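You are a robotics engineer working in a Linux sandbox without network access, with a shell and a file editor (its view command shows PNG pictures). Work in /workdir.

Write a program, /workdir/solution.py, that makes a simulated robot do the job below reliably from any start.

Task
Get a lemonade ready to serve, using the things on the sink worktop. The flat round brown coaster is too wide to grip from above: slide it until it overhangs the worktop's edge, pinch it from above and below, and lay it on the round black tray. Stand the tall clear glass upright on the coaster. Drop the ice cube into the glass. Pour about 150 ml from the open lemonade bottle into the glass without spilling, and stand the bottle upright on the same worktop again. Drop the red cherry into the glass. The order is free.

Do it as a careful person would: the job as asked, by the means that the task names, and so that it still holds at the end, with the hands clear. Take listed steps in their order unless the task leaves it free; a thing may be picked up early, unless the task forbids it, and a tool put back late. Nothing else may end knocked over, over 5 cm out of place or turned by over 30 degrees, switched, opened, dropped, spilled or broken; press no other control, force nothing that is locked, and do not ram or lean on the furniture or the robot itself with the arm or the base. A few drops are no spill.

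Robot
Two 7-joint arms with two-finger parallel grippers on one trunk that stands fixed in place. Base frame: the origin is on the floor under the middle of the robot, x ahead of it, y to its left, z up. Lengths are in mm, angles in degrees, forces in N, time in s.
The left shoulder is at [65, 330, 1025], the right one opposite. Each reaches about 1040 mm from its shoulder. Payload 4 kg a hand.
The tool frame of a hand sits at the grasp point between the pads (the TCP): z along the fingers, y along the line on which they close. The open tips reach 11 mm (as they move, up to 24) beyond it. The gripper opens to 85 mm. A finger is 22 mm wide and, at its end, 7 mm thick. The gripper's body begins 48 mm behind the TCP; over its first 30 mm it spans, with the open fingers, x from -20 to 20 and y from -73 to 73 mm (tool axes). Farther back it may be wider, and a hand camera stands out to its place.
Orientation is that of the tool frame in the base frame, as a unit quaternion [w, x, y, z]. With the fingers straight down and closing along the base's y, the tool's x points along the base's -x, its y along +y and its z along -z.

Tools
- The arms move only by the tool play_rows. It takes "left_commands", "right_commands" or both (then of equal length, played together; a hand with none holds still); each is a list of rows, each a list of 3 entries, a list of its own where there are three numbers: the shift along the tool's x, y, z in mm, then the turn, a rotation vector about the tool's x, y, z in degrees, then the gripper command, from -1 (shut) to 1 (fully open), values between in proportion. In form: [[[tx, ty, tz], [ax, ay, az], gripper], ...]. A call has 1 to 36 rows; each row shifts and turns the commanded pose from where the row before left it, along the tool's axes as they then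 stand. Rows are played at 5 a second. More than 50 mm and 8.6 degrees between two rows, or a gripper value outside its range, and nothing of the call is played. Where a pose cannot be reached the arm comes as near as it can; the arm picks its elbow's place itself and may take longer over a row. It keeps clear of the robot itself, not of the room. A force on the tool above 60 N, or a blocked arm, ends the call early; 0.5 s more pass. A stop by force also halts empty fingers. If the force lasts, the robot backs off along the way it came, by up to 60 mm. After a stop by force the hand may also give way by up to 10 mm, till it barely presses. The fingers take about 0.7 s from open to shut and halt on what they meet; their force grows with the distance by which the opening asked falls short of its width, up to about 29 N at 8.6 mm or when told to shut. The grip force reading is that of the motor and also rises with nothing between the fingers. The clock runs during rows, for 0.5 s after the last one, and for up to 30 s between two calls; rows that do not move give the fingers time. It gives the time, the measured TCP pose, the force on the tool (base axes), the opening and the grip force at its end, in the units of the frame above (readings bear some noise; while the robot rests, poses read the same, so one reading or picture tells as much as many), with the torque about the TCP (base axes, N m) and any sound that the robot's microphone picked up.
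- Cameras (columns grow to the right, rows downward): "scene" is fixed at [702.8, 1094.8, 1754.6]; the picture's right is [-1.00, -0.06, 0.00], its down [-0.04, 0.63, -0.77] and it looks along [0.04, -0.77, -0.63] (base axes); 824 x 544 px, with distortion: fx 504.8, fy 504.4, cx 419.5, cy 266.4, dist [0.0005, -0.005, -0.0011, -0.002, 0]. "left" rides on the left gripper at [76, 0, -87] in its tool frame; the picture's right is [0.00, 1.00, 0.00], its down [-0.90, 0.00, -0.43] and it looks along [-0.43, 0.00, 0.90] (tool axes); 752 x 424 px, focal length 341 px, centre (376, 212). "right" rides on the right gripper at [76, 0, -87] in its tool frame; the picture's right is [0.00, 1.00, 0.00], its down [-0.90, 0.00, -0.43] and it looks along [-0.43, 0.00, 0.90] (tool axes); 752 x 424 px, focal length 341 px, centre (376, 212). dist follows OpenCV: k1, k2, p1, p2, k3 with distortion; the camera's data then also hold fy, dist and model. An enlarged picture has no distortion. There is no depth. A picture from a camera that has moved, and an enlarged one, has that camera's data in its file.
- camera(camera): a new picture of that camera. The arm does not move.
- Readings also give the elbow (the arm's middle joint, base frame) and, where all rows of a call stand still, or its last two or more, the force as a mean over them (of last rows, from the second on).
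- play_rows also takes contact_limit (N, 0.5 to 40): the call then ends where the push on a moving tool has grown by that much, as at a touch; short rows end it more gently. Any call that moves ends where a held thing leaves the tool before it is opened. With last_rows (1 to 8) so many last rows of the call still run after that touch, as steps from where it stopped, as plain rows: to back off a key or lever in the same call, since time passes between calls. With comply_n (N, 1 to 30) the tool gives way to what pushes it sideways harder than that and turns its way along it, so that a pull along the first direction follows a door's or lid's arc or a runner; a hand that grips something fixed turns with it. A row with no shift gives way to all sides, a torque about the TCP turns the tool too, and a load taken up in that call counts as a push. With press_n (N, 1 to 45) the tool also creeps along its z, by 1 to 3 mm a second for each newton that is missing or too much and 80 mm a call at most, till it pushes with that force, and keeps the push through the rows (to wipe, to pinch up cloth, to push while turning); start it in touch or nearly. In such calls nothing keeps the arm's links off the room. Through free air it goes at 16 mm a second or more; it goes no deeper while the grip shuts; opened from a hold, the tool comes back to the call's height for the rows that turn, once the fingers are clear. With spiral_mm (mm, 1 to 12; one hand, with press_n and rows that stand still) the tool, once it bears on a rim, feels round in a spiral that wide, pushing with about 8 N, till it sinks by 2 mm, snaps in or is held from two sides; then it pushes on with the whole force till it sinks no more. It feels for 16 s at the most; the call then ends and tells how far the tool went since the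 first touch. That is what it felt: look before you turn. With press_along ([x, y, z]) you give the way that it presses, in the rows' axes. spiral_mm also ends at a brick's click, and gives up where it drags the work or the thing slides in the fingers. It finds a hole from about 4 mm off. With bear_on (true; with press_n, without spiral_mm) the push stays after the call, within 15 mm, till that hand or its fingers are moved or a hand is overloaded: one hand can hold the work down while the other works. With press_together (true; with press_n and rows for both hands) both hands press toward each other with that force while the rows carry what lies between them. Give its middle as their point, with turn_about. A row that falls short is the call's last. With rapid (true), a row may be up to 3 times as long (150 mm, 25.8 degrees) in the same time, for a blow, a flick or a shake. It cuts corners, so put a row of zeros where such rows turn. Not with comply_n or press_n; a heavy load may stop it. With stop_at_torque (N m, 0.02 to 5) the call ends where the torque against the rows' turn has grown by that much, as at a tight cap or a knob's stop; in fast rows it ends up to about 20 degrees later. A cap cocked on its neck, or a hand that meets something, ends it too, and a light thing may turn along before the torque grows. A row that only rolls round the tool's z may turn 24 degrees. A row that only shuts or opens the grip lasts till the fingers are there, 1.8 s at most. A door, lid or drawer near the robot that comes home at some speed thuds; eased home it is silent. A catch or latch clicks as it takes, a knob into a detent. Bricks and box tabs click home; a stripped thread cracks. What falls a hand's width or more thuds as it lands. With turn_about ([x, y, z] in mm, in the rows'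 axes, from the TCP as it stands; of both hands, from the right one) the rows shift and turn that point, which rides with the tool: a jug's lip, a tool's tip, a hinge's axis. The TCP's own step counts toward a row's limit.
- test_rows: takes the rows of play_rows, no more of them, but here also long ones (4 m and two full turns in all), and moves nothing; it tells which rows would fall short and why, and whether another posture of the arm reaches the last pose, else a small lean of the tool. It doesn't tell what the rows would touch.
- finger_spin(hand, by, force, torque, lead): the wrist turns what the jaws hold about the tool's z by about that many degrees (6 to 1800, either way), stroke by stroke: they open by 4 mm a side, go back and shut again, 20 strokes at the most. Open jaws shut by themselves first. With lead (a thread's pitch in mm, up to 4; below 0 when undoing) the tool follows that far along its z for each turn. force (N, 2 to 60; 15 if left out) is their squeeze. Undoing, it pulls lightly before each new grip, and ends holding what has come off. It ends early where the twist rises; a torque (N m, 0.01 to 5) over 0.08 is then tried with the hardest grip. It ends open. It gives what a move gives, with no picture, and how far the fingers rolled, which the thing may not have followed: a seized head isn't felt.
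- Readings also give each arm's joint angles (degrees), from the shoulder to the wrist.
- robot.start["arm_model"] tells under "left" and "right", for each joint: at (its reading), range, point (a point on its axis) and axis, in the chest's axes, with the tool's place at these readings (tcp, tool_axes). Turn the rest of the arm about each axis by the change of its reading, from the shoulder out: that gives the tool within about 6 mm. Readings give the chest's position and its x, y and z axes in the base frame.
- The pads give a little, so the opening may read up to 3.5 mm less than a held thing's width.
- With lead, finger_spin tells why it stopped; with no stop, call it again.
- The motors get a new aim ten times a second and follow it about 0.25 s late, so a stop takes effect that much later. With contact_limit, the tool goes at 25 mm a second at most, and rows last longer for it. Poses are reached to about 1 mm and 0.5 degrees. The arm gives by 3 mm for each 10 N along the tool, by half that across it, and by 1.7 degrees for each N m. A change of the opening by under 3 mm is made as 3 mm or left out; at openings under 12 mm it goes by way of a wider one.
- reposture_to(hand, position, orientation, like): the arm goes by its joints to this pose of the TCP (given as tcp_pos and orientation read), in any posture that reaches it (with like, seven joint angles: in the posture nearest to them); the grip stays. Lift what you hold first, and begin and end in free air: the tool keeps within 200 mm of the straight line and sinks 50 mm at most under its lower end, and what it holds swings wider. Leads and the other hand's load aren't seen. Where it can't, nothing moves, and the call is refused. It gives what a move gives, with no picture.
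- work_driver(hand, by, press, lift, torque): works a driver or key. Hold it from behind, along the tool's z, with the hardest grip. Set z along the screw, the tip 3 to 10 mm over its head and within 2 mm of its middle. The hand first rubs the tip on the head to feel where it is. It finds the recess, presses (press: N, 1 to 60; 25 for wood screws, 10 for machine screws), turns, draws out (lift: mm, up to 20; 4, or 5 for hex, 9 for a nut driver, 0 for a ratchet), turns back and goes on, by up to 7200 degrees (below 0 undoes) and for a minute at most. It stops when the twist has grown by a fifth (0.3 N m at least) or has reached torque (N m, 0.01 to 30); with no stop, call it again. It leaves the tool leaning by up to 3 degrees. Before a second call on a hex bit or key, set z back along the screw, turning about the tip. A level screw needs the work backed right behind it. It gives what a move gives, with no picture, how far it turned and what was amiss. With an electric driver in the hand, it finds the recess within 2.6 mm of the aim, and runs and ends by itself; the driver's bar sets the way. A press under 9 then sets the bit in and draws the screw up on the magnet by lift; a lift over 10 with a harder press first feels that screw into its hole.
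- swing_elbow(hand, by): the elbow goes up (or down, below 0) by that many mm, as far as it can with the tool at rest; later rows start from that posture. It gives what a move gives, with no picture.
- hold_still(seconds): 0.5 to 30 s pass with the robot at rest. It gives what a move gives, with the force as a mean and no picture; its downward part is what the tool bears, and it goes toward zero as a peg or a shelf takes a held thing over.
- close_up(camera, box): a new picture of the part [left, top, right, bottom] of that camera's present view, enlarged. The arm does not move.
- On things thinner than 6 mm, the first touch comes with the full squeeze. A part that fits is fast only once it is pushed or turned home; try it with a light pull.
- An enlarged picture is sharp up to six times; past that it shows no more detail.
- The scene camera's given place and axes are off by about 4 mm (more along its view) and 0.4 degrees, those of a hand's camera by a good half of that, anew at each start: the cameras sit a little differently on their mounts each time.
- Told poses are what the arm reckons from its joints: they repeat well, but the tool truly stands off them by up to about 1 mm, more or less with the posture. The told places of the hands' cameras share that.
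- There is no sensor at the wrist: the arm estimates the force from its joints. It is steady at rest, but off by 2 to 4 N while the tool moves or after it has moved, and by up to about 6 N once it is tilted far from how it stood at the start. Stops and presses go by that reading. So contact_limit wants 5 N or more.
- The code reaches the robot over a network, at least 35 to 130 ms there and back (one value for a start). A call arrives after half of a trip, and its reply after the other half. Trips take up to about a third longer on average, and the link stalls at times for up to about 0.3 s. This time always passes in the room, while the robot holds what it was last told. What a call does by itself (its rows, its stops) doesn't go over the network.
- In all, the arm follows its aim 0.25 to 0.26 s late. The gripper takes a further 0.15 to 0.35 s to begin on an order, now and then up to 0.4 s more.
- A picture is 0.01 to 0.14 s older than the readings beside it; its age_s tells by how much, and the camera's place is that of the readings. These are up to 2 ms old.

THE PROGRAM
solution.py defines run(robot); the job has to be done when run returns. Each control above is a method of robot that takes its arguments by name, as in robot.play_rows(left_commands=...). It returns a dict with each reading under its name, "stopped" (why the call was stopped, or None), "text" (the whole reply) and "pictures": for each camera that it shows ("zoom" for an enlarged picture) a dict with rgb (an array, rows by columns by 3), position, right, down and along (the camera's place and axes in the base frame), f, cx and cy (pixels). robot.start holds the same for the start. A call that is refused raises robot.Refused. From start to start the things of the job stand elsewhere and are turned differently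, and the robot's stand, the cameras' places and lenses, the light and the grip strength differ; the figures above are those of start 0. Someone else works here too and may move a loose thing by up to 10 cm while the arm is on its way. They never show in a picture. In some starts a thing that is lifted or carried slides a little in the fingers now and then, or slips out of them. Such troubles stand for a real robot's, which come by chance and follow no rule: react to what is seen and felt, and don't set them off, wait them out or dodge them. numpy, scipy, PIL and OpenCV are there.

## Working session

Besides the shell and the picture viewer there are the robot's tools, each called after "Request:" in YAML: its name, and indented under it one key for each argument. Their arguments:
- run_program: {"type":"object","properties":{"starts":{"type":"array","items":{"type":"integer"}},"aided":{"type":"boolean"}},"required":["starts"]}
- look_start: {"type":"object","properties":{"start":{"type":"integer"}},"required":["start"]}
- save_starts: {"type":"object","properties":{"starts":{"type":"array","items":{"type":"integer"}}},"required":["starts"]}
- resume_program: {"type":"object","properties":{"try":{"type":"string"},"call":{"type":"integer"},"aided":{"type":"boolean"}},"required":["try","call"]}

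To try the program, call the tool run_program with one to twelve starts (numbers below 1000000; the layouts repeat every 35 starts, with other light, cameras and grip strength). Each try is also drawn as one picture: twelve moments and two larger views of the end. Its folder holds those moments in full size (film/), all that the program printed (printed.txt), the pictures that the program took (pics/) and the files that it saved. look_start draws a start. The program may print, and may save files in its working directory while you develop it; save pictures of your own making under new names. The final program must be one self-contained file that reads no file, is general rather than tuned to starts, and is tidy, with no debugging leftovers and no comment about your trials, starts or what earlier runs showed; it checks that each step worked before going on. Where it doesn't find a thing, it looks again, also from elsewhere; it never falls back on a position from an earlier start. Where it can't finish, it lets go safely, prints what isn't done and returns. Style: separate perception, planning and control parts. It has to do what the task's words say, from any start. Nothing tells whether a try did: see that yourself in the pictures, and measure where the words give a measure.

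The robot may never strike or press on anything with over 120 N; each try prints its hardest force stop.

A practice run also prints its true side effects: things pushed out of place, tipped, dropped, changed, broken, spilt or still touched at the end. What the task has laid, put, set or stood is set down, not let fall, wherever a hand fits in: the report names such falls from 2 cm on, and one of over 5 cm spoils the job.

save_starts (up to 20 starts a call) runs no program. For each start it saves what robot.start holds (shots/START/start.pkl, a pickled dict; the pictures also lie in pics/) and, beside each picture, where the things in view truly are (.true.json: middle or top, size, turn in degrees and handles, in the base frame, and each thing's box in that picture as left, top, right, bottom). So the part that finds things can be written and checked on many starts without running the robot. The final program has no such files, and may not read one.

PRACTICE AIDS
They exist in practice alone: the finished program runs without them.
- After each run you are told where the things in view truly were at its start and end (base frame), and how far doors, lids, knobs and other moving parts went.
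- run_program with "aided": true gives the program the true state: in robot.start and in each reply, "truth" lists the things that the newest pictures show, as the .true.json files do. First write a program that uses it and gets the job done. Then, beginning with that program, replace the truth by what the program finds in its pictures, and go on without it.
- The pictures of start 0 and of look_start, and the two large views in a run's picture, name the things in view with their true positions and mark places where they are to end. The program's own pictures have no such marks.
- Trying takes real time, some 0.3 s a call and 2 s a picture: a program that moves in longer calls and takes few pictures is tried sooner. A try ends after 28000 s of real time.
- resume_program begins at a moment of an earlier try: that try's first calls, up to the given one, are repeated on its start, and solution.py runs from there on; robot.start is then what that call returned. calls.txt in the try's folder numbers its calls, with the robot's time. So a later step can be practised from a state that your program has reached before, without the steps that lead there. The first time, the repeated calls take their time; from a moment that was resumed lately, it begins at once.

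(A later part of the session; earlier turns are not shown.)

```bash
cd /workdir && cat src/34_moves.py src/40_control.py
```

```text
def sighting(target, R, below, distance):
    """The pose with axes R whose camera has the target at this distance, so many degrees under the fingers' line."""
    ray = np.array([-np.sin(np.radians(below)), 0.0, np.cos(np.radians(below))])
    return holding(EYE + distance * ray, target, R)


def lowest_corner(opening, pitch):
    """In the tool frame: the middle of the fingertips' lower edge, for a hand that is pitched down."""
    return np.array([-11.0 if pitch < 90 else 0.0, 0.0, fingertip(opening)])


def station(side, arm):
    """A plan that has an idle hand out of the other arm's way."""
    outward = 55.0 if side == "left" else -55.0
    pose = Pose(arm.shoulder + heading(outward) * 400 + UP * 245, aim(outward, 70))
    return Plan(side, (pose,), (arm.postures_for([pose])[0],), legs=(Leg([pose]),))


@dataclass
class Tilt:
    """Poses of the hand that tip the bottle about its lip over the glass."""
    hold: Hold
    glass: np.ndarray
    azimuth: float     # where the hand points
    sense: float       # +1 tips the bottle's mouth to the hand's right

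    ANGLES = (0, 30, 45, 60, 75, 90, 110)
    SHORT = (100, 40, 10, 8, 8, 8, 8)          # of the lip, before the middle of the glass
    ABOVE = (125, 95, 66, 36, 24, 20, 20)      # of the lip, over the rim

    @property
    def flow(self):
        return heading(self.azimuth - 90 * self.sense)

    def lip(self, angle):
        short, above = np.interp(angle, self.ANGLES, self.SHORT), np.interp(angle, self.ANGLES, self.ABOVE)
        return self.glass - self.flow * short + UP * (GLASS_HEIGHT + above)

    def pose(self, angle):
        lip = UP * BOTTLE_HEIGHT + heading(self.hold.azimuth - 90 * self.sense) * (MOUTH_RADIUS - 2)
        R = turn(heading(self.azimuth), self.sense * angle) @ self.hold.level(self.azimuth)
        return holding(self.hold.point(lip), self.lip(angle), R)

    def poses(self, begin, end):
        between = [angle for angle in self.ANGLES if min(begin, end) < angle < max(begin, end)]
        return [self.pose(angle) for angle in sorted(between, reverse=end < begin) + [end]]


class Dosing:
    """Decides how the bottle is tipped, from the amounts that are seen in the glass."""

    LEAD = 1.0                          # s for which the stream runs on after the last picture
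    YIELD, WEIR = 25.0, 1.8             # ml that a degree frees; ml/s that flow at one degree over the brim

    def __init__(self, clock, amount):
        self.record = [(clock, amount)]

    def note(self, clock, amount):
        self.record.append((clock, amount))

    @property
    def missing(self):
        return SERVING - self.record[-1][1]

    @property
    def flow(self):
        now, amount = self.record[-1]
        then, before = max((entry for entry in self.record if entry[0] < now - 0.9), default=self.record[0])
        return max(0.0, amount - before) / max(0.9, now - then)

    def is_enough(self):
        return self.missing < self.LEAD * self.flow + 2

    def step(self):
        """Degrees by which to tip on, for a flow that dwindles as the glass fills."""
        wanted = float(np.clip(self.missing / 4, 5.0, 16.0))
        surplus = math.sqrt(self.flow / self.WEIR) - math.sqrt(wanted / self.WEIR)
        return float(np.clip(1.3 * wanted / self.YIELD - 0.6 * surplus, -2.0, 2.0))


class Moves:
    """The ways in which each thing can be handled. A stage yields the legs that might follow a plan."""

    OBLIQUE_VIEWS = ((40, 12), (50, 4), (90, 38), (82, 44))   # pitch and sight line: steel glares from above
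    FORK_OPENING, PINCH_OPENING, LAY_OPENING = 55.0, 50.0, 26.0
    RESTS_INSIDE = 15.0    # of the coaster's middle, behind the worktop's edge
    LIFT, PEEK = 48.0, 120.0

    def __init__(self, arms, world):
        self.arms, self.world = arms, world

    def azimuths(self, side, place, widest, step):
        """Directions in which a hand may point at a place, with their turn from the arm's own."""
        outward = azimuth_of(place - self.arms[side].shoulder)
        return [(outward + swing, abs(swing)) for swing in np.arange(-widest, widest + 1, step)]

    def reach_cost(self, side, place):
        return apart(place, self.arms[side].shoulder) / 400

    # ---- a free hand ----

    def views(self, target, azimuth, elevation, distance):
        """Poses from which the camera sees a target, as nearly as they may in this direction."""
        def stage(plan):
            for swing, nearer, below in itertools.product(range(-45, 46, 15), (1.0, 0.85, 1.2), (14, 2)):
                pose = sighting(target, aim(azimuth + swing, elevation - below), below, distance * nearer)
                yield Leg([pose], abs(swing) / 15 + abs(1 - nearer) * 6 + (below < 10) * 0.5
                          + self.reach_cost(plan.side, target))
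        return stage

    @staticmethod
    def transits(goal):
        """Ways to a pose: straight, or up, across and down."""
        def stage(plan):
            now = plan.poses[-1]
            yield Leg([goal])
            for height in (1130.0, 1210.0, 1290.0):
                over = [pose.at_height(max(height, pose.p[2])) for pose in (now, goal)]
                yield Leg(over + [goal], height / 2000)
                yield Leg([over[0], Pose(over[1].p, now.R), over[1], goal], 0.2 + height / 2000)
        return stage

    def heights(self, pose):
        """Poses in free air near this one, at which the arm can change its posture."""
        def stage(plan):
            inward = unit(vec(self.arms[plan.side].shoulder - pose.p, 0.0))
            for pull, height in itertools.product((0, 80, 160, 240, -80), (1270.0, 1210.0)):
                high = pose.moved(inward * pull).at_height(max(height, pose.p[2]))
                deep = max(0.0, self.world.worktop.coordinates(high.p)[0] - 150)
                yield Leg([high], abs(pull) / 200 + deep / 100 + (1270 - height) / 60)
        return stage

    # ---- the coaster ----

    def forks(self, slant):
        """Two fingertips are stood behind the coaster, to draw it to the edge at this slant."""
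        place, azimuth = self.world.places["coaster"], self.world.worktop.azimuth + slant
        seated = np.sqrt(COASTER_RADIUS ** 2 - (self.FORK_OPENING / 2) ** 2)

        def stage(plan):
            for pitch in (75, 88, 60, 50):
                start = holding(lowest_corner(self.FORK_OPENING, pitch),
                                place + heading(azimuth) * (seated + 20) + UP * 1.5, aim(azimuth, pitch))
                touching = start.moved(-heading(azimuth) * (20 - 4.5 / np.tan(np.radians(pitch))))
                poses = [start.moved(-heading(azimuth) * back + UP * rise)
                         for back, rise in ((130, 130), (70, 60), (0, 25), (0, 0))]
                yield Leg(poses, abs(pitch - 75) / 30 + abs(slant) / 30 + self.reach_cost(plan.side, place),
                          self.FORK_OPENING, ("coaster",), takes=Hold.of("coaster", place, touching))
        return stage

    def draws(self, plan):
        now, worktop = plan.poses[-1], self.world.worktop
        pull = -heading(plan.hold.azimuth)
        inside = worktop.coordinates(now.place(plan.hold.foot))[0]
        end = now.moved(pull * (inside - self.RESTS_INSIDE) / (-pull @ heading(worktop.azimuth)))
        from_corner = worktop.coordinates(end.place(plan.hold.foot))[1] - worktop.right_end
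        if from_corner > 28:
            yield Leg([end], max(0.0, 75 - from_corner) / 30, self.FORK_OPENING, carries=plan.hold)

    def leaves(self, plan):
        ahead = heading(plan.hold.azimuth)
        clear = plan.poses[-1].moved(ahead * 8)
        yield Leg([clear, clear.moved(UP * 30), clear.moved(UP * 110 - ahead * 50)], 0.0, self.FORK_OPENING,
                  ("coaster",))

    def pinches(self, plan):
        """A level hand takes the overhang by its faces, with the lower finger clear of the worktop."""
        place, worktop = self.world.places["coaster"], self.world.worktop
        inside = worktop.coordinates(place)[0]
        for slant, roll in itertools.product(range(-50, 51, 10), (90, -90)):
            a = np.radians(slant)
            short = max(24.0, (inside + 5 + 11 * abs(np.sin(a))) / np.cos(a))
            if short < COASTER_RADIUS - 10:
                azimuth = worktop.azimuth + slant
                pinch = holding(UP * fingertip(0), place + UP * COASTER_THICKNESS / 2 - heading(azimuth) * short,
                                aim(azimuth, 0, roll))
                before = pinch.backed(45)
                yield Leg([before.moved(UP * 120), before, pinch], short / 12 + self.reach_cost(plan.side, place),
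                          self.PINCH_OPENING, ("coaster",), takes=Hold.of("coaster", place, pinch), looks=1)

    def lays(self, plan):
        """The coaster comes down on the tray with its far edge first."""
        hold, now, goal = plan.hold, plan.poses[-1], self.world.places["tray"] + UP * TRAY_FLOOR
        far_edge = hold.point(heading(hold.azimuth) * COASTER_RADIUS)
        for (azimuth, swing), lift in itertools.product(self.azimuths(plan.side, goal, 60, 15), (80, 200)):
            R = turn(heading(azimuth + 90), 40) @ hold.level(azimuth)
            down = holding(far_edge, goal + heading(azimuth) * COASTER_RADIUS + UP * 3, R)
            yield Leg([now.moved(UP * lift), down.moved(UP * (lift - 15)), down], swing / 60 + lift / 400,
                      COASTER_THICKNESS, carries=hold)

    def lowerings(self, plan):
        """The open lower finger takes the coaster's near edge down to the tray and slips out."""
        now = plan.poses[-1]
        ahead = unit(vec(now.R[:, 2], 0.0))
        far_edge = now.place(plan.hold.point(heading(plan.hold.azimuth) * COASTER_RADIUS))
        under = np.array([0.0, -np.sign(now.R[2, 1]) * (self.LAY_OPENING / 2 + 7), fingertip(self.LAY_OPENING)])
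        low = holding(under, vec(far_edge - ahead * 90, self.world.places["tray"][2] + TRAY_FLOOR + 2), now.R)
        out = low.moved(-ahead * 20)
        yield Leg([low, out, out.moved(-ahead * 40 + UP * 110)], 0.0, self.LAY_OPENING, ("coaster",))

    # ---- glass and bottle ----

    def side_grasps(self, name):
        place = self.world.places[name]
        styles, rise = {"glass": (((10, 100), (25, 115), (40, 125)), 0),
                        "bottle": (((0, 100), (12, 100), (20, 100)), 65)}[name]

        def stage(plan):
            for (azimuth, swing), (pitch, height) in itertools.product(self.azimuths(plan.side, place, 75, 15), styles):
                grasp = Pose(place + UP * height, aim(azimuth, pitch))
                poses = [grasp.backed(150).moved(UP * rise), grasp.backed(85).moved(UP * rise), grasp]
                yield Leg(poses, swing / 60 + pitch / 30 + self.reach_cost(plan.side, place),
                          ignore=(name,), takes=Hold.of(name, place, grasp))
        return stage

    def detours(self, side, start, end):
        """Ways between two poses, with a cost for each: straight, or by a point nearer to the robot."""
        yield [start, end], 0.0
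        shoulder = self.arms[side].shoulder
        for share, pull in itertools.product((0.15, 0.5), (100, 190)):
            between = start.toward(end, [share])[0]
            yield [start, between.moved(unit(vec(shoulder - between.p, 0.0)) * pull), end], 0.2 + pull / 400

    def lifted(self, plan):
        """The pose above the plan's last one in which the load's foot is at carrying height or more."""
        now = plan.poses[-1]
        return now.moved(UP * max(0.0, self.world.worktop.height + self.LIFT - now.place(plan.hold.foot)[2]))

    def carries(self, goal, short=0.0):
        """The thing stays upright and is stood at the goal; it halts so far short of it for a look."""
        def stage(plan):
            hold, start = plan.hold, self.lifted(plan)
            for azimuth, swing in self.azimuths(plan.side, goal, 60, 20):
                down = holding(hold.foot, goal, hold.level(azimuth))
                over = holding(hold.foot, vec(goal, self.world.worktop.height + self.LIFT), down.R)
                for way, cost in self.detours(plan.side, start, over.moved(-heading(azimuth) * short)):
                    yield Leg(way + [over, down], cost + swing / 60, WIDTHS[hold.name], ("coaster",), hold)
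        return stage

    @staticmethod
    def releases(plan):
        clear = plan.poses[-1].backed(85)
        rise = 65 if plan.hold.name == "bottle" else 10
        yield Leg([clear, clear.backed(45).moved(UP * rise)], ignore=(plan.hold.name,))

    def pour_starts(self, plan):
        """The bottle is brought beside the glass."""
        glass, start = self.world.places["glass"], self.lifted(plan)
        own_side = 1.0 if plan.side == "left" else -1.0
        for (azimuth, swing), sense in itertools.product(self.azimuths(plan.side, glass, 45, 15), (1.0, -1.0)):
            tilt = Tilt(plan.hold, glass, azimuth, sense)
            for way, cost in self.detours(plan.side, start, tilt.pose(0)):
                yield Leg(way, cost + swing / 60 + (sense != own_side) * 2, 2 * BOTTLE_RADIUS,
                          carries=plan.hold, tilt=tilt)

    @staticmethod
    def pours(plan):
        tilt = plan.legs[-1].tilt
        yield Leg(tilt.poses(0, tilt.ANGLES[-1]), 0.0, 2 * BOTTLE_RADIUS, carries=plan.hold, tilt=tilt)

    def watches(self, tilt):
        """The other hand looks into the glass from the side, across the stream."""
        target = tilt.glass + UP * 75

        def stage(plan):
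            for slant, distance in itertools.product(range(20, 161, 10), (290, 340, 400)):
                azimuth = tilt.azimuth + tilt.sense * slant
                pose = holding(EYE, target - heading(azimuth) * distance + UP * 195, aim(azimuth, 0))
                yield Leg([pose], abs(slant - 50) / 30 + distance / 100)
        return stage

    # ---- ice and cherry ----

    def top_grasps(self, name):
        place, width = self.world.places[name], WIDTHS[name]
        middle = place + UP * SHAPES[name][0][1] / 2

        def stage(plan):
            outward = azimuth_of(place - self.arms[plan.side].shoulder)
            azimuths = [(azimuth, swing / 90) for azimuth, swing in self.azimuths(plan.side, place, 120, 20)]
            if name == "ice":
                azimuths = [(self.world.ice_yaw + quarter + off,
                             abs(off) / 12 + abs(wrap(self.world.ice_yaw + quarter + off - outward)) / 90)
                            for quarter in range(0, 360, 90) for off in (0, -12, 12)]
            for (azimuth, cost), (pitch, below) in itertools.product(azimuths, self.OBLIQUE_VIEWS):
                R = aim(azimuth, pitch)
                tip = lowest_corner(width, pitch)
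                ahead = max(0.0, 11 * np.cos(np.radians(pitch)) - 4) * (pitch < 60)
                grasp = holding(tip, place + heading(azimuth) * ahead + UP * 2.5, R)
                poses = [sighting(middle, R, below, 260), sighting(middle, R, below, 190), grasp.backed(45), grasp]
                for opening, tight in ((width + 36, 0.0), (width + 20, 0.7)):
                    yield Leg(poses, cost + tight + abs(pitch - 50) / 80 + self.reach_cost(plan.side, place),
                              opening, (name,), takes=Hold.of(name, place, grasp))
        return stage

    def drops(self, plan):
        """The thing is brought low to the glass, then over its mouth."""
        hold, start, glass = plan.hold, self.lifted(plan), self.world.places["glass"]
        middle = hold.point(UP * SHAPES[hold.name][0][1] / 2)
        taken = np.degrees(np.arcsin(-hold.upright[2, 2]))
        for (azimuth, swing), pitch in itertools.product(self.azimuths(plan.side, glass, 60, 20), (30, 40, 50, 65)):
            over = holding(middle, glass + UP * (GLASS_HEIGHT + 24), aim(azimuth, pitch))
            before = over.moved(-heading(azimuth) * 75 + UP * 15)
            cost = swing / 60 + abs(pitch - taken) / 60
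            for way, more in ([start, before], 0.0), ([start, start.at_height(before.p[2] + 80), before], 0.5):
                yield Leg(way + [over], cost + more, 45.0, carries=hold)

    # ---- free places ----

    def free_places(self, name, near):
        """Places on the worktop where a thing would stand well apart from the others, nearest first."""
        worktop = self.world.worktop
        places = np.array([worktop.at(inward, leftward) for inward in range(80, 420, 40)
                           for leftward in range(-600, 600, 40)])
        room = np.minimum(self.world.gap_to_things(places, (name,)), worktop.margin(places) + 30)
        room = np.minimum(room, gap_to_cylinder(places, self.world.places["tray"], TRAY_RADIUS, TRAY_RIM) + 30)
        return sorted(places[room > 100], key=lambda place: apart(place, near))


# ======================================================================
# Control
# ======================================================================

FAST, STEADY, SLOW, CREEP = (45.0, 8.0), (24.0, 4.5), (12.0, 3.0), (2.5, 1.0)   # mm and degrees a row
ROWS_A_CALL = 36
GRIPS = {  # the opening asked, and the widths that the thing may then have; a full squeeze would crush the cherry
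    "coaster": (0.0, 3, 10), "glass": (0.0, 56, 68), "bottle": (0.0, 52, 70), "ice": (0.0, 21, 30),
    "cherry": (17.5, 14, 23)}


class Trouble(Exception):
    """A step did not go as planned."""


class Link:
    """The calls to the robot, and its latest readings."""

    def __init__(self, robot):
        self.robot, self.readings = robot, robot.start

    @property
    def clock(self):
        return self.readings["clock"]

    def call(self, tool, **arguments):
        try:
            reply = getattr(self.robot, tool)(**arguments)
        except self.robot.Refused as refusal:
            raise Trouble(f"{tool} was refused: {refusal}") from refusal
        if "left_tcp_pos" in reply:
            self.readings = reply
        return reply


class Hand:
    """One arm with its gripper and its camera."""

    def __init__(self, link, side):
        self.link, self.side = link, side
        self.opening, self.hold = OPEN, None
        self.goal, self.settles_at = None, -1.0
        self.lens = Picture(link.readings["pictures"][side]).in_frame(self.measured)
        self.eye = find_eye(self.lens)

    def reading(self, name):
        return self.link.readings[f"{self.side}_{name}"]

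    @property
    def measured(self):
        w, x, y, z = self.reading("orientation")
        return Pose(np.array(self.reading("tcp_pos"), float), Rotation.from_quat([x, y, z, w]).as_matrix())

    @property
    def pose(self):
        """Where the hand comes to rest: the readings show that only a while after a move."""
        return self.goal if self.link.clock < self.settles_at else self.measured

    @property
    def posture(self):
        return np.array(self.reading("joint angles"), float)

    @property
    def width(self):
        return float(np.clip(self.reading("gripper_width"), 0.0, OPEN))

    @property
    def state(self):
        """The hand as it is now, as the beginning of a plan."""
        return Plan(self.side, (self.pose,), (self.posture,), self.hold)

    def has(self, name):
        _, low, high = GRIPS[name]
        return low <= self.width <= high and self.reading("finger_force") > 2

    def rows(self, poses):
        """The rows that lead through these poses, the first of which is where the hand stands."""
        return [[a.local(b.p).tolist(), rotation_vector(a.R.T @ b.R).tolist(), 2 * self.opening / OPEN - 1]
                for a, b in zip(poses, poses[1:])]

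    def play(self, poses, **options):
        """Plays a row for each step between the poses; gives the reason if the hand was stopped."""
        for begin in range(0, len(poses) - 1, ROWS_A_CALL):
            part, self.settles_at = poses[begin:begin + ROWS_A_CALL + 1], -1.0
            stopped = self.link.call("play_rows", **{f"{self.side}_commands": self.rows(part)}, **options)["stopped"]
            if stopped or (self.hold and not self.has(self.hold.name)):
                return stopped or "its load is gone"
            distance, angle = self.measured.gap(part[-1])
            if distance > 10 or angle > 4:
                return f"it fell short by {distance:.0f} mm and {angle:.0f} degrees"
            self.goal, self.settles_at = part[-1], self.link.clock + 0.8
        return None

    def can_follow(self, poses):
        reply = self.link.call("test_rows", **{f"{self.side}_commands": self.rows([self.pose, *poses])})
        return "fall short" not in reply["text"]

    def move(self, poses, pace=FAST):
        """Goes through the poses in straight lines, and makes sure of the arrival and of the load."""
        passed = [self.pose]
        for pose in poses:
            if max(passed[-1].gap(pose)) > 0.7:
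                passed += sweep([passed[-1], pose], *pace)
        stopped = self.play(passed[1:])
        if stopped:
            raise Trouble(f"the {self.side} hand was stopped: {stopped}")

    def feel(self, pose, force=7.0):
        """Creeps toward a pose until something is touched; tells whether something was."""
        touched = self.play(sweep([self.pose, pose], *CREEP), contact_limit=force)
        if self.hold and not self.has(self.hold.name):
            raise Trouble(f"the {self.hold.name} has left the {self.side} hand")
        return bool(touched)

    def swing(self, pose, posture):
        x, y, z, w = Rotation.from_matrix(pose.R).as_quat().tolist()
        self.settles_at = -1.0
        stopped = self.link.call("reposture_to", hand=self.side, position=pose.p.tolist(),
                                 orientation=[w, x, y, z], like=posture.tolist())["stopped"]
        if stopped:
            raise Trouble(f"the {self.side} arm was stopped: {stopped}")

    def open_to(self, opening):
        self.opening, self.hold = float(min(opening, OPEN)), None
        self.play([self.pose] * 2)

    def take(self, hold):
        """Shuts the fingers and makes sure that the thing is between them."""
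        wide = self.opening
        self.open_to(GRIPS[hold.name][0])
        if not self.has(hold.name):
            width = self.width
            self.open_to(wide)
            raise Trouble(f"the fingers shut to {width:.0f} mm and did not hold the {hold.name}")
        self.hold = hold

    def picture(self, around=None):
        """The camera's whole view, or the part of it around some points, enlarged."""
        if around is None:
            data = self.link.call("camera", camera=self.side)["pictures"][self.side]
        else:
            box = self.lens.box_around(self.pose.local(around))
            data = self.link.call("close_up", camera=self.side, box=box)["pictures"]["zoom"]
        pose, fingers = self.measured, [finger_parts(self.width, side) for side in (1, -1)]
        hidden = [np.vstack(pair) for parts in fingers for pair in zip(parts, parts[1:3])]
        hidden += [np.vstack([parts[2], parts[2] - UP * 25]) for parts in fingers]
        return Picture({**data, "position": pose.place(self.eye)}, [pose.place(part) for part in hidden])
```

```bash
cd /workdir && cat src/50_job.py src/52_look.py src/53_pouring.py src/54_steps.py src/56_pour.py
```

```text
# ======================================================================
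# The job
# ======================================================================

class Changed(Trouble):
    """Something is not where the plan had it, so that a new plan is needed."""


class Lost(Trouble):
    """A thing is not seen where it was looked for."""

    def __init__(self, name):
        super().__init__(f"the {name} is not in sight")
        self.name = name


class Crew:
    """Both hands, with what they know of the room: moves them about and keeps that knowledge fresh."""

    def __init__(self, robot):
        start = robot.start
        self.link = Link(robot)
        self.hands = {side: Hand(self.link, side) for side in SIDES}
        self.arms = {side: Arm(start["arm_model"][side], start["chest position"], start["chest axes"])
                     for side in SIDES}
        self.stations = {side: station(side, self.arms[side]) for side in SIDES}
        self.world = None

    def holder(self, name):
        return next((hand for hand in self.hands.values() if hand.hold and hand.hold.name == name), None)

    def planner(self, **bystanders):
        """A planner that takes an idle arm to be at its station, unless postures are given for it."""
        return Planner(self.arms, self.world,
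                       {side: bystanders.get(side, [hand.posture] if hand.hold else self.stations[side].postures)
                        for side, hand in self.hands.items()})

    def present_planner(self):
        return self.planner(**{side: [hand.posture] for side, hand in self.hands.items()})

    def onward(self, hand, *stages):
        """The best plan that goes on from where the hand is, and that the robot can follow."""
        for plan in self.present_planner().onward(hand.state, *stages)[:6]:
            if hand.can_follow(plan.poses[1:]):
                return plan
        raise Trouble(f"the {hand.side} hand has no way to go on")

    # ---- moving a free hand ----

    def travel(self, plan):
        """Brings a hand to the plan's first pose."""
        hand, planner = self.hands[plan.side], self.present_planner()
        hand.move(planner.escape(hand.state, hand.width), STEADY)
        hand.opening = plan.legs[0].opening
        way = planner.direct_way(hand.state, plan)
        if way is None or not hand.can_follow([*way, *plan.poses[1:]]):
            found = planner.way_with_swing(hand.state, plan)
            if found is None:
                raise Trouble(f"the {hand.side} hand has no free way")
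            up, down = found
            hand.move(up.poses[1:])
            hand.swing(down.poses[0], down.postures[0])
            way = down.poses[1:]
        hand.move(way)

    def stand_by(self, side):
        hand, plan = self.hands[side], self.stations[side]
        if not hand.hold and hand.pose.gap(plan.poses[0])[0] > 20:
            self.travel(plan)

    def begin(self, plans, what):
        """Brings a hand to the beginning of the first plan that the robot can follow."""
        distinct = list({id(plan.legs[0]): plan for plan in reversed(plans)}.values())
        for plan in sorted(distinct, key=lambda plan: plan.cost)[:3]:
            self.stand_by(OTHER[plan.side])
            self.travel(plan)
            if self.hands[plan.side].can_follow(plan.poses):
                return plan
        raise Trouble(f"no way was found to {what}")

    # ---- looking ----

    SURVEYS = (  # inward and leftward of the point looked at, slant toward the middle, elevation, distance
        [(inward, 380 * side, slant * -side, elevation, distance) for side in (1, -1) for
         inward, slant, elevation, distance in ((230, -30, 49, 540), (400, 0, 33, 620), (230, 0, 49, 540),
                                                (230, 30, 49, 540))],
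        [(inward, leftward, slant, 45, 480) for leftward in (-480, -200, 200, 480)
         for inward, slant in ((130, -25), (400, 25))])

    def view(self, target, slant, elevation, distance):
        """Brings the camera of a free hand to see a target; gives that hand, or None if it cannot get there."""
        planner = self.planner()
        stage = planner.moves.views(target, self.world.worktop.azimuth + slant, elevation, distance)
        try:
            plans = planner.by_either_hand(stage, sides=[side for side in SIDES if not self.hands[side].hold])
            return self.hands[self.begin(plans, "look there").side]
        except Trouble:
            return None

    def tour(self, views):
        """Pictures of the worktop from these views."""
        pictures = []
        for inward, leftward, *sight in views:
            target = self.world.worktop.at(inward, leftward)
            hand = self.view(target, *sight)
            if hand:
                pictures += [hand.picture(), hand.picture(target + circle(240, 12) + UP * 50)]
        return pictures

    def glance(self):
        """A first idea of the room, from all three cameras as they stand."""
        scene = Picture(self.link.call("camera", camera="scene")["pictures"]["scene"])
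        return find_room([scene] + [hand.picture() for hand in self.hands.values()])

    def survey(self):
        """Finds the worktop and everything on it, from more sides while something is missing."""
        found, pictures = self.glance() or self.glance(), []
        if found is None:
            raise Lost("tray")
        for views in self.SURVEYS:
            self.world = unexplored(found)
            pictures += self.tour(views)
            found = find_all(pictures) or found
            if all(name in found.places for name in WIDTHS):
                break
        self.world = found

    def look_for(self, name, hand):
        """Finds a thing again near its last place, and notices what else was moved; gives the enlarged picture."""
        around = self.world.places[name] + body_points(name) * [1.6, 1.6, 1.15]
        pictures = [hand.picture(), hand.picture(around)]
        held = [other.hold.name for other in self.hands.values() if other.hold]
        self.world = notice_moves(self.world, pictures, but=(name, *held))
        found = find_near(self.world, name, pictures)
        if found is None:
            raise Lost(name)
        self.world = noted(self.world, name, found)
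        return pictures[1]

    def relocate(self, name):
        """Looks for a lost thing from other sides, and then all over the worktop; tells whether it was found."""
        for slant in (0, -45, 45) if name in self.world.places else ():
            hand = self.view(self.world.places[name] + UP * SHAPES[name][0][1] / 2, slant, 48, 400)
            with suppress(Lost):
                if hand and self.look_for(name, hand):
                    return True
        known, pictures = self.world, []
        for views in self.SURVEYS:
            self.world = unexplored(known)
            pictures += self.tour(views)
            self.world = find_things(known, (name,), pictures)
            if name in self.world.places:
                return True
        if name == "tray":
            self.world = known
        return False


class Pouring:
    """One hand tips the bottle while the other one's camera watches the bottle's neck and the level."""

    RESTING, STEEPEST = 60.0, Tilt.ANGLES[-1]    # degrees

    def __init__(self, hand, watcher, tilt, glass, displaced):
        self.hand, self.watcher, self.tilt, self.glass, self.displaced = hand, watcher, tilt, glass, displaced
        self.angle, self.amount, self.gauge = 0.0, 0.0, None

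    def tip_to(self, angle, pace=STEADY):
        poses, self.angle = self.tilt.poses(self.angle, angle), angle
        self.hand.move(poses, pace)

    def follow_neck(self, picture, sideways):
        """Notices it if the bottle has slid in the fingers."""
        hold = self.hand.hold
        found = find_neck(picture, self.hand.measured, hold, sideways)
        if found.score > 0.4 and np.linalg.norm(found.place) > 3:
            self.hand.hold = replace(hold, foot=hold.point(found.place))
            self.tilt = replace(self.tilt, hold=self.hand.hold)

    def look(self):
        return self.watcher.picture(self.glass + corners((-45, 45), (-45, 45), (0, GLASS_HEIGHT + 65)))

    def measure(self):
        """Reads the amount in the glass; tells whether a surface was seen."""
        picture = self.look()
        self.follow_neck(picture, 0)
        level = self.gauge.read(picture)
        if level is not None:
            self.amount = max(0.0, volume_up_to(level) - self.displaced)
        return level is not None

    def stream(self):
        """Tips the bottle step by step until enough is in the glass, or the level cannot be followed."""
        dosing, blind = Dosing(self.hand.link.clock, self.amount), 0
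        while not dosing.is_enough() and blind < 3 and self.angle < self.STEEPEST:
            if not blind:
                self.tip_to(self.angle + dosing.step(), CREEP)
            if self.measure():
                dosing.note(self.hand.link.clock, self.amount)
                blind = 0
            elif self.amount > 0 or self.angle > 92:
                blind += 1

    def serve(self):
        for angle in (0.0, 45.0):
            self.tip_to(angle)
            self.follow_neck(self.watcher.picture(self.tilt.lip(angle) + corners(*[(-75, 75)] * 3)), 20)
        self.tip_to(self.RESTING, SLOW)
        self.gauge, begin = Gauge(self.look(), self.glass), self.RESTING
        for _ in range(3):
            self.tip_to(begin, SLOW)
            self.stream()
            begin = self.angle - 3
            self.tip_to(self.RESTING)
            self.hand.link.call("hold_still", seconds=1.5)
            if self.measure() and self.amount > SERVING - 10:
                return


class Job(Crew):
    """The steps of the job."""

    def __init__(self, robot):
        super().__init__(robot)
        self.poured = 0.0

    def place_of(self, name):
        if name not in self.world.places:
            raise Lost(name)
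        return self.world.places[name]

    def plans_for(self, plan_step):
        """Plans for a step; the glass or the bottle is first stood aside if it is in the way."""
        plans = plan_step(self.planner())
        aside = [] if plans else self.planner().make_room(plan_step)
        if aside:
            hold, down = aside[0].hold, aside[0].legs[1].poses[-1]
            self.stand(self.take_upright(hold.name, aside), down.place(hold.foot))
            raise Changed(f"the {hold.name} was in the way")
        return plans

    def approach(self, name, plans):
        """Brings a hand near a thing, looking at it on the way; gives the hand and the rest of its leg."""
        plan, planned = self.begin(plans, f"take the {name}"), self.world
        hand, leg, shift = self.hands[plan.side], plan.legs[0], np.zeros(3)
        for pose in leg.poses[:leg.looks]:
            hand.move([pose.moved(shift)], STEADY)
            self.look_for(name, hand)
            shift = self.world.places[name] - planned.places[name]
            turned = abs(wrap(self.world.ice_yaw - planned.ice_yaw, 90)) if name == "ice" else 0.0
            room = self.present_planner().judge.hand_gap(hand.side, [p.moved(shift) for p in leg.poses], leg)
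            if np.linalg.norm(shift) > 15 or turned > 10 or room < -3:
                raise Changed(f"the {name} or something near it is not where it was")
        return hand, replace(leg, poses=[pose.moved(shift) for pose in leg.poses[leg.looks:]])

    def shift_of(self, name, hand):
        """Looks at the place to which a hand is bringing something; gives how far off the plan it is."""
        planned = self.world.places[name]
        picture = self.look_for(name, hand)
        if apart(planned, self.world.places[name]) > 15:
            raise Changed(f"the {name} is not where it was")
        return self.world.places[name] - planned, picture

    # ---- the coaster ----

    def draw_coaster_to_edge(self):
        hand, leg = self.approach("coaster", self.plans_for(Planner.push))
        *down, start = leg.poses
        hand.move(down + [start.moved(UP * 10)], SLOW)
        touched = hand.feel(start.moved(-UP * 12), 6.0)
        rise = hand.pose.p[2] - start.p[2]
        if not touched or rise > 3.0:
            raise Trouble("the fingertips did not come down on the worktop")
        hand.move([start.moved(UP * (rise + 1.8))], CREEP)
        moves = self.planner().moves
        drawn = next(moves.draws(replace(hand.state, hold=leg.takes)), None)
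        if drawn is None:
            raise Changed("the coaster would come too near the worktop's corner")
        hand.move(drawn.poses, SLOW)
        self.world = self.world.with_place("coaster", self.world.set_down("coaster", hand.pose.place(leg.takes.foot)))
        hand.move(next(moves.leaves(replace(hand.state, hold=leg.takes))).poses, STEADY)
        self.look_for("coaster", hand)

    def pinch_coaster(self):
        plans = self.planner().pinch()
        if not plans:
            self.draw_coaster_to_edge()
            plans = self.planner().pinch()
        hand, leg = self.approach("coaster", plans)
        before, pinch = leg.poses
        hand.move([before, pinch.backed(16)], STEADY)
        if hand.feel(pinch):
            hand.move([hand.pose.backed(8)], SLOW)
        hand.take(Hold.of("coaster", self.world.places["coaster"], hand.pose))
        return hand

    def lay_coaster(self):
        hand = self.holder("coaster") or self.pinch_coaster()
        self.stand_by(OTHER[hand.side])
        moves = self.planner().moves
        carry, lowering = self.onward(hand, moves.lays, moves.lowerings).legs
        hand.move(carry.poses[:-1], STEADY)
        self.shift_of("tray", hand)
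        hand.move(carry.poses[-1:], SLOW)
        self.world = self.world.with_place("coaster", self.world.places["tray"] + UP * TRAY_FLOOR)
        hand.open_to(lowering.opening)
        hand.move(lowering.poses[:-1], (5.0, 1.0))
        hand.move(lowering.poses[-1:], STEADY)
        self.look_for("coaster", hand)

    # ---- glass and bottle ----

    def take_upright(self, name, plans):
        hand, leg = self.approach(name, plans)
        hand.move(leg.poses, SLOW)
        hand.take(leg.takes)
        return hand

    def stand(self, hand, goal, base=None):
        """Stands the held thing at a place, or on a base that is looked at once more before."""
        self.stand_by(OTHER[hand.side])
        name, moves = hand.hold.name, self.planner().moves
        carry, release = self.onward(hand, moves.carries(goal, moves.PEEK if base else 0.0), moves.releases).legs
        *way, over, down = carry.poses
        hand.move(way, STEADY)
        shift = self.shift_of(base, hand)[0] if base else np.zeros(3)
        hand.move([over.moved(shift), down.moved(shift + UP * 28)], STEADY)
        if not hand.feel(down.moved(shift - UP * 15)):
            raise Trouble(f"the {name} met nothing to stand on")
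        self.world = self.world.with_place(name, goal + shift)
        hand.open_to(OPEN)
        hand.move([pose.moved(hand.pose.p - down.p) for pose in release.poses], STEADY)
        self.look_for(name, hand)

    def stand_glass(self):
        goal = self.world.places["coaster"] + UP * COASTER_THICKNESS
        hand = self.holder("glass") or self.take_upright(
            "glass", self.plans_for(lambda planner: planner.shift("glass", goal, Moves.PEEK)))
        self.stand(hand, self.world.places["coaster"] + UP * COASTER_THICKNESS, "coaster")

    # ---- ice and cherry ----

    def take_small(self, name):
        hand, leg = self.approach(name, self.plans_for(lambda planner: planner.drop(name)))
        above, grasp = leg.poses
        hand.move([above], STEADY)
        if hand.feel(grasp):
            if hand.pose.gap(grasp)[0] > 6:
                raise Trouble(f"a finger came down on the {name}")
            hand.move([hand.pose.moved(UP * 3)], CREEP)
        hand.take(leg.takes)
        return hand

    def drop(self, name):
        hand = self.holder(name) or self.take_small(name)
        self.stand_by(OTHER[hand.side])
        *way, over = self.onward(hand, self.planner().moves.drops).legs[0].poses
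        hand.move(way, STEADY)
        shift, before = self.shift_of("glass", hand)
        hand.move([over.moved(shift)], SLOW)
        hand.open_to(hand.width + 18)
        hand.move(way[-1:], STEADY)
        after, glass = self.look_for("glass", hand), self.world.places["glass"]
        self.world = self.world.with_place(name, glass + UP * GLASS_FLOOR)
        if novelty(before, after, glass) < 3.0:
            self.make_sure_of_drop(name)

    def make_sure_of_drop(self, name):
        """A thing that was let go over the glass but is not seen in it is there only if it is nowhere else."""
        inside = self.world.places[name]
        if not self.relocate(name):
            self.world = self.world.with_place(name, inside)

    # ---- the lemonade ----

    def post_watcher(self, plan):
        """Brings the other hand to where it sees the pour that is planned."""
        planner = self.planner(**{plan.side: plan.postures})
        plans = planner.by_either_hand(planner.moves.watches(plan.legs[-1].tilt), sides=[OTHER[plan.side]])
        return self.hands[self.begin(plans, "watch the glass").side]

    def pour(self):
        hand = self.holder("bottle") or self.take_upright("bottle", self.plans_for(Planner.pour))
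        planner, glass = self.planner(), self.world.places["glass"]
        plans = planner.onward(hand.state, planner.moves.pour_starts, planner.moves.pours)
        if not plans:
            raise Trouble("the bottle cannot be tipped over the glass")
        watcher = self.post_watcher(plans[0])
        seen = glass + self.shift_of("glass", watcher)[0]
        self.world = self.world.with_move("glass", (2 * glass + seen) / 3)
        moves = self.planner().moves
        carry, _ = self.onward(hand, moves.pour_starts, moves.pours).legs
        hand.move(carry.poses, STEADY)
        displaced = sum(volume for name, volume in DISPLACES.items() if self.lies(name, "glass", GLASS_RADIUS))
        pouring = Pouring(hand, watcher, carry.tilt, seen, displaced)
        try:
            pouring.serve()
        finally:
            self.poured = max(self.poured, pouring.amount)
            if hand.has("bottle"):
                pouring.tip_to(0.0)

    def stand_bottle(self):
        self.stand(self.holder("bottle"), self.world.places["bottle"])

    # ---- the whole job ----

    def steps(self):
        """What is to be done, the things that it needs, how to tell that it is done, and how to do it."""
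        return [("lay the coaster on the tray", ("coaster",), lambda: self.lies("coaster", "tray", 110),
                 self.lay_coaster),
                ("stand the glass on the coaster", ("coaster", "glass"), lambda: self.lies("glass", "coaster", 14),
                 self.stand_glass),
                ("drop the ice into the glass", ("glass", "ice"), lambda: self.lies("ice", "glass", GLASS_RADIUS),
                 lambda: self.drop("ice")),
                ("drop the cherry into the glass", ("glass", "cherry"),
                 lambda: self.lies("cherry", "glass", GLASS_RADIUS), lambda: self.drop("cherry")),
                ("pour the lemonade", ("glass", "bottle"), lambda: self.poured > SERVING - 15, self.pour),
                ("stand the bottle on the worktop", ("bottle",),
                 lambda: "bottle" in self.world.places and not self.holder("bottle"), self.stand_bottle)]

    def lies(self, name, base, within):
        return not self.holder(name) and self.world.rests_on(name, base, within)

    def recover(self, trouble):
        """Finds again what has slipped from a hand or gone out of sight; tells whether that worked."""
        lost = [trouble.name] if isinstance(trouble, Lost) else []
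        for hand in self.hands.values():
            if hand.hold and not hand.has(hand.hold.name):
                name, below = hand.hold.name, hand.pose.place(hand.hold.foot)
                self.world = self.world.with_place(name, self.world.set_down(name, below))
                hand.open_to(WIDTHS[name] + 25)
                lost.append(name)
        return all(self.relocate(name) for name in lost)

    def attempt(self, what, needs, is_done, do):
        for _ in range(8):
            if is_done():
                return True
            try:
                for name in needs:
                    self.place_of(name)
                do()
            except Trouble as trouble:
                print(f"While trying to {what}: {trouble}.")
                if not self.recover(trouble):
                    break
        return is_done()

    def let_go(self):
        """Sets down whatever is still held: where it was taken, or else straight below the hand."""
        for hand in self.hands.values():
            with suppress(Trouble):
                if hand.hold:
                    self.stand(hand, self.place_of(hand.hold.name))
            with suppress(Trouble):
                if hand.hold and hand.feel(hand.pose.at_height(self.world.worktop.height)):
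                    hand.open_to(OPEN)
                    hand.move([hand.pose.backed(85)], STEADY)

    def work(self):
        """Does the steps in turn; gives those that are not done."""
        steps = self.steps()
        try:
            self.survey()
        except Lost as trouble:
            print(f"The worktop was not found: {trouble}.")
            return [what for what, *_ in steps]
        for index, step in enumerate(steps):
            if not self.attempt(*step):
                self.let_go()
                if index < 2:
                    break
        return [what for what, _, is_done, _ in steps if not is_done()]


def run(robot):
    undone = Job(robot).work()
    print("Not done: " + "; ".join(undone) + "." if undone else "The lemonade is ready.")
```

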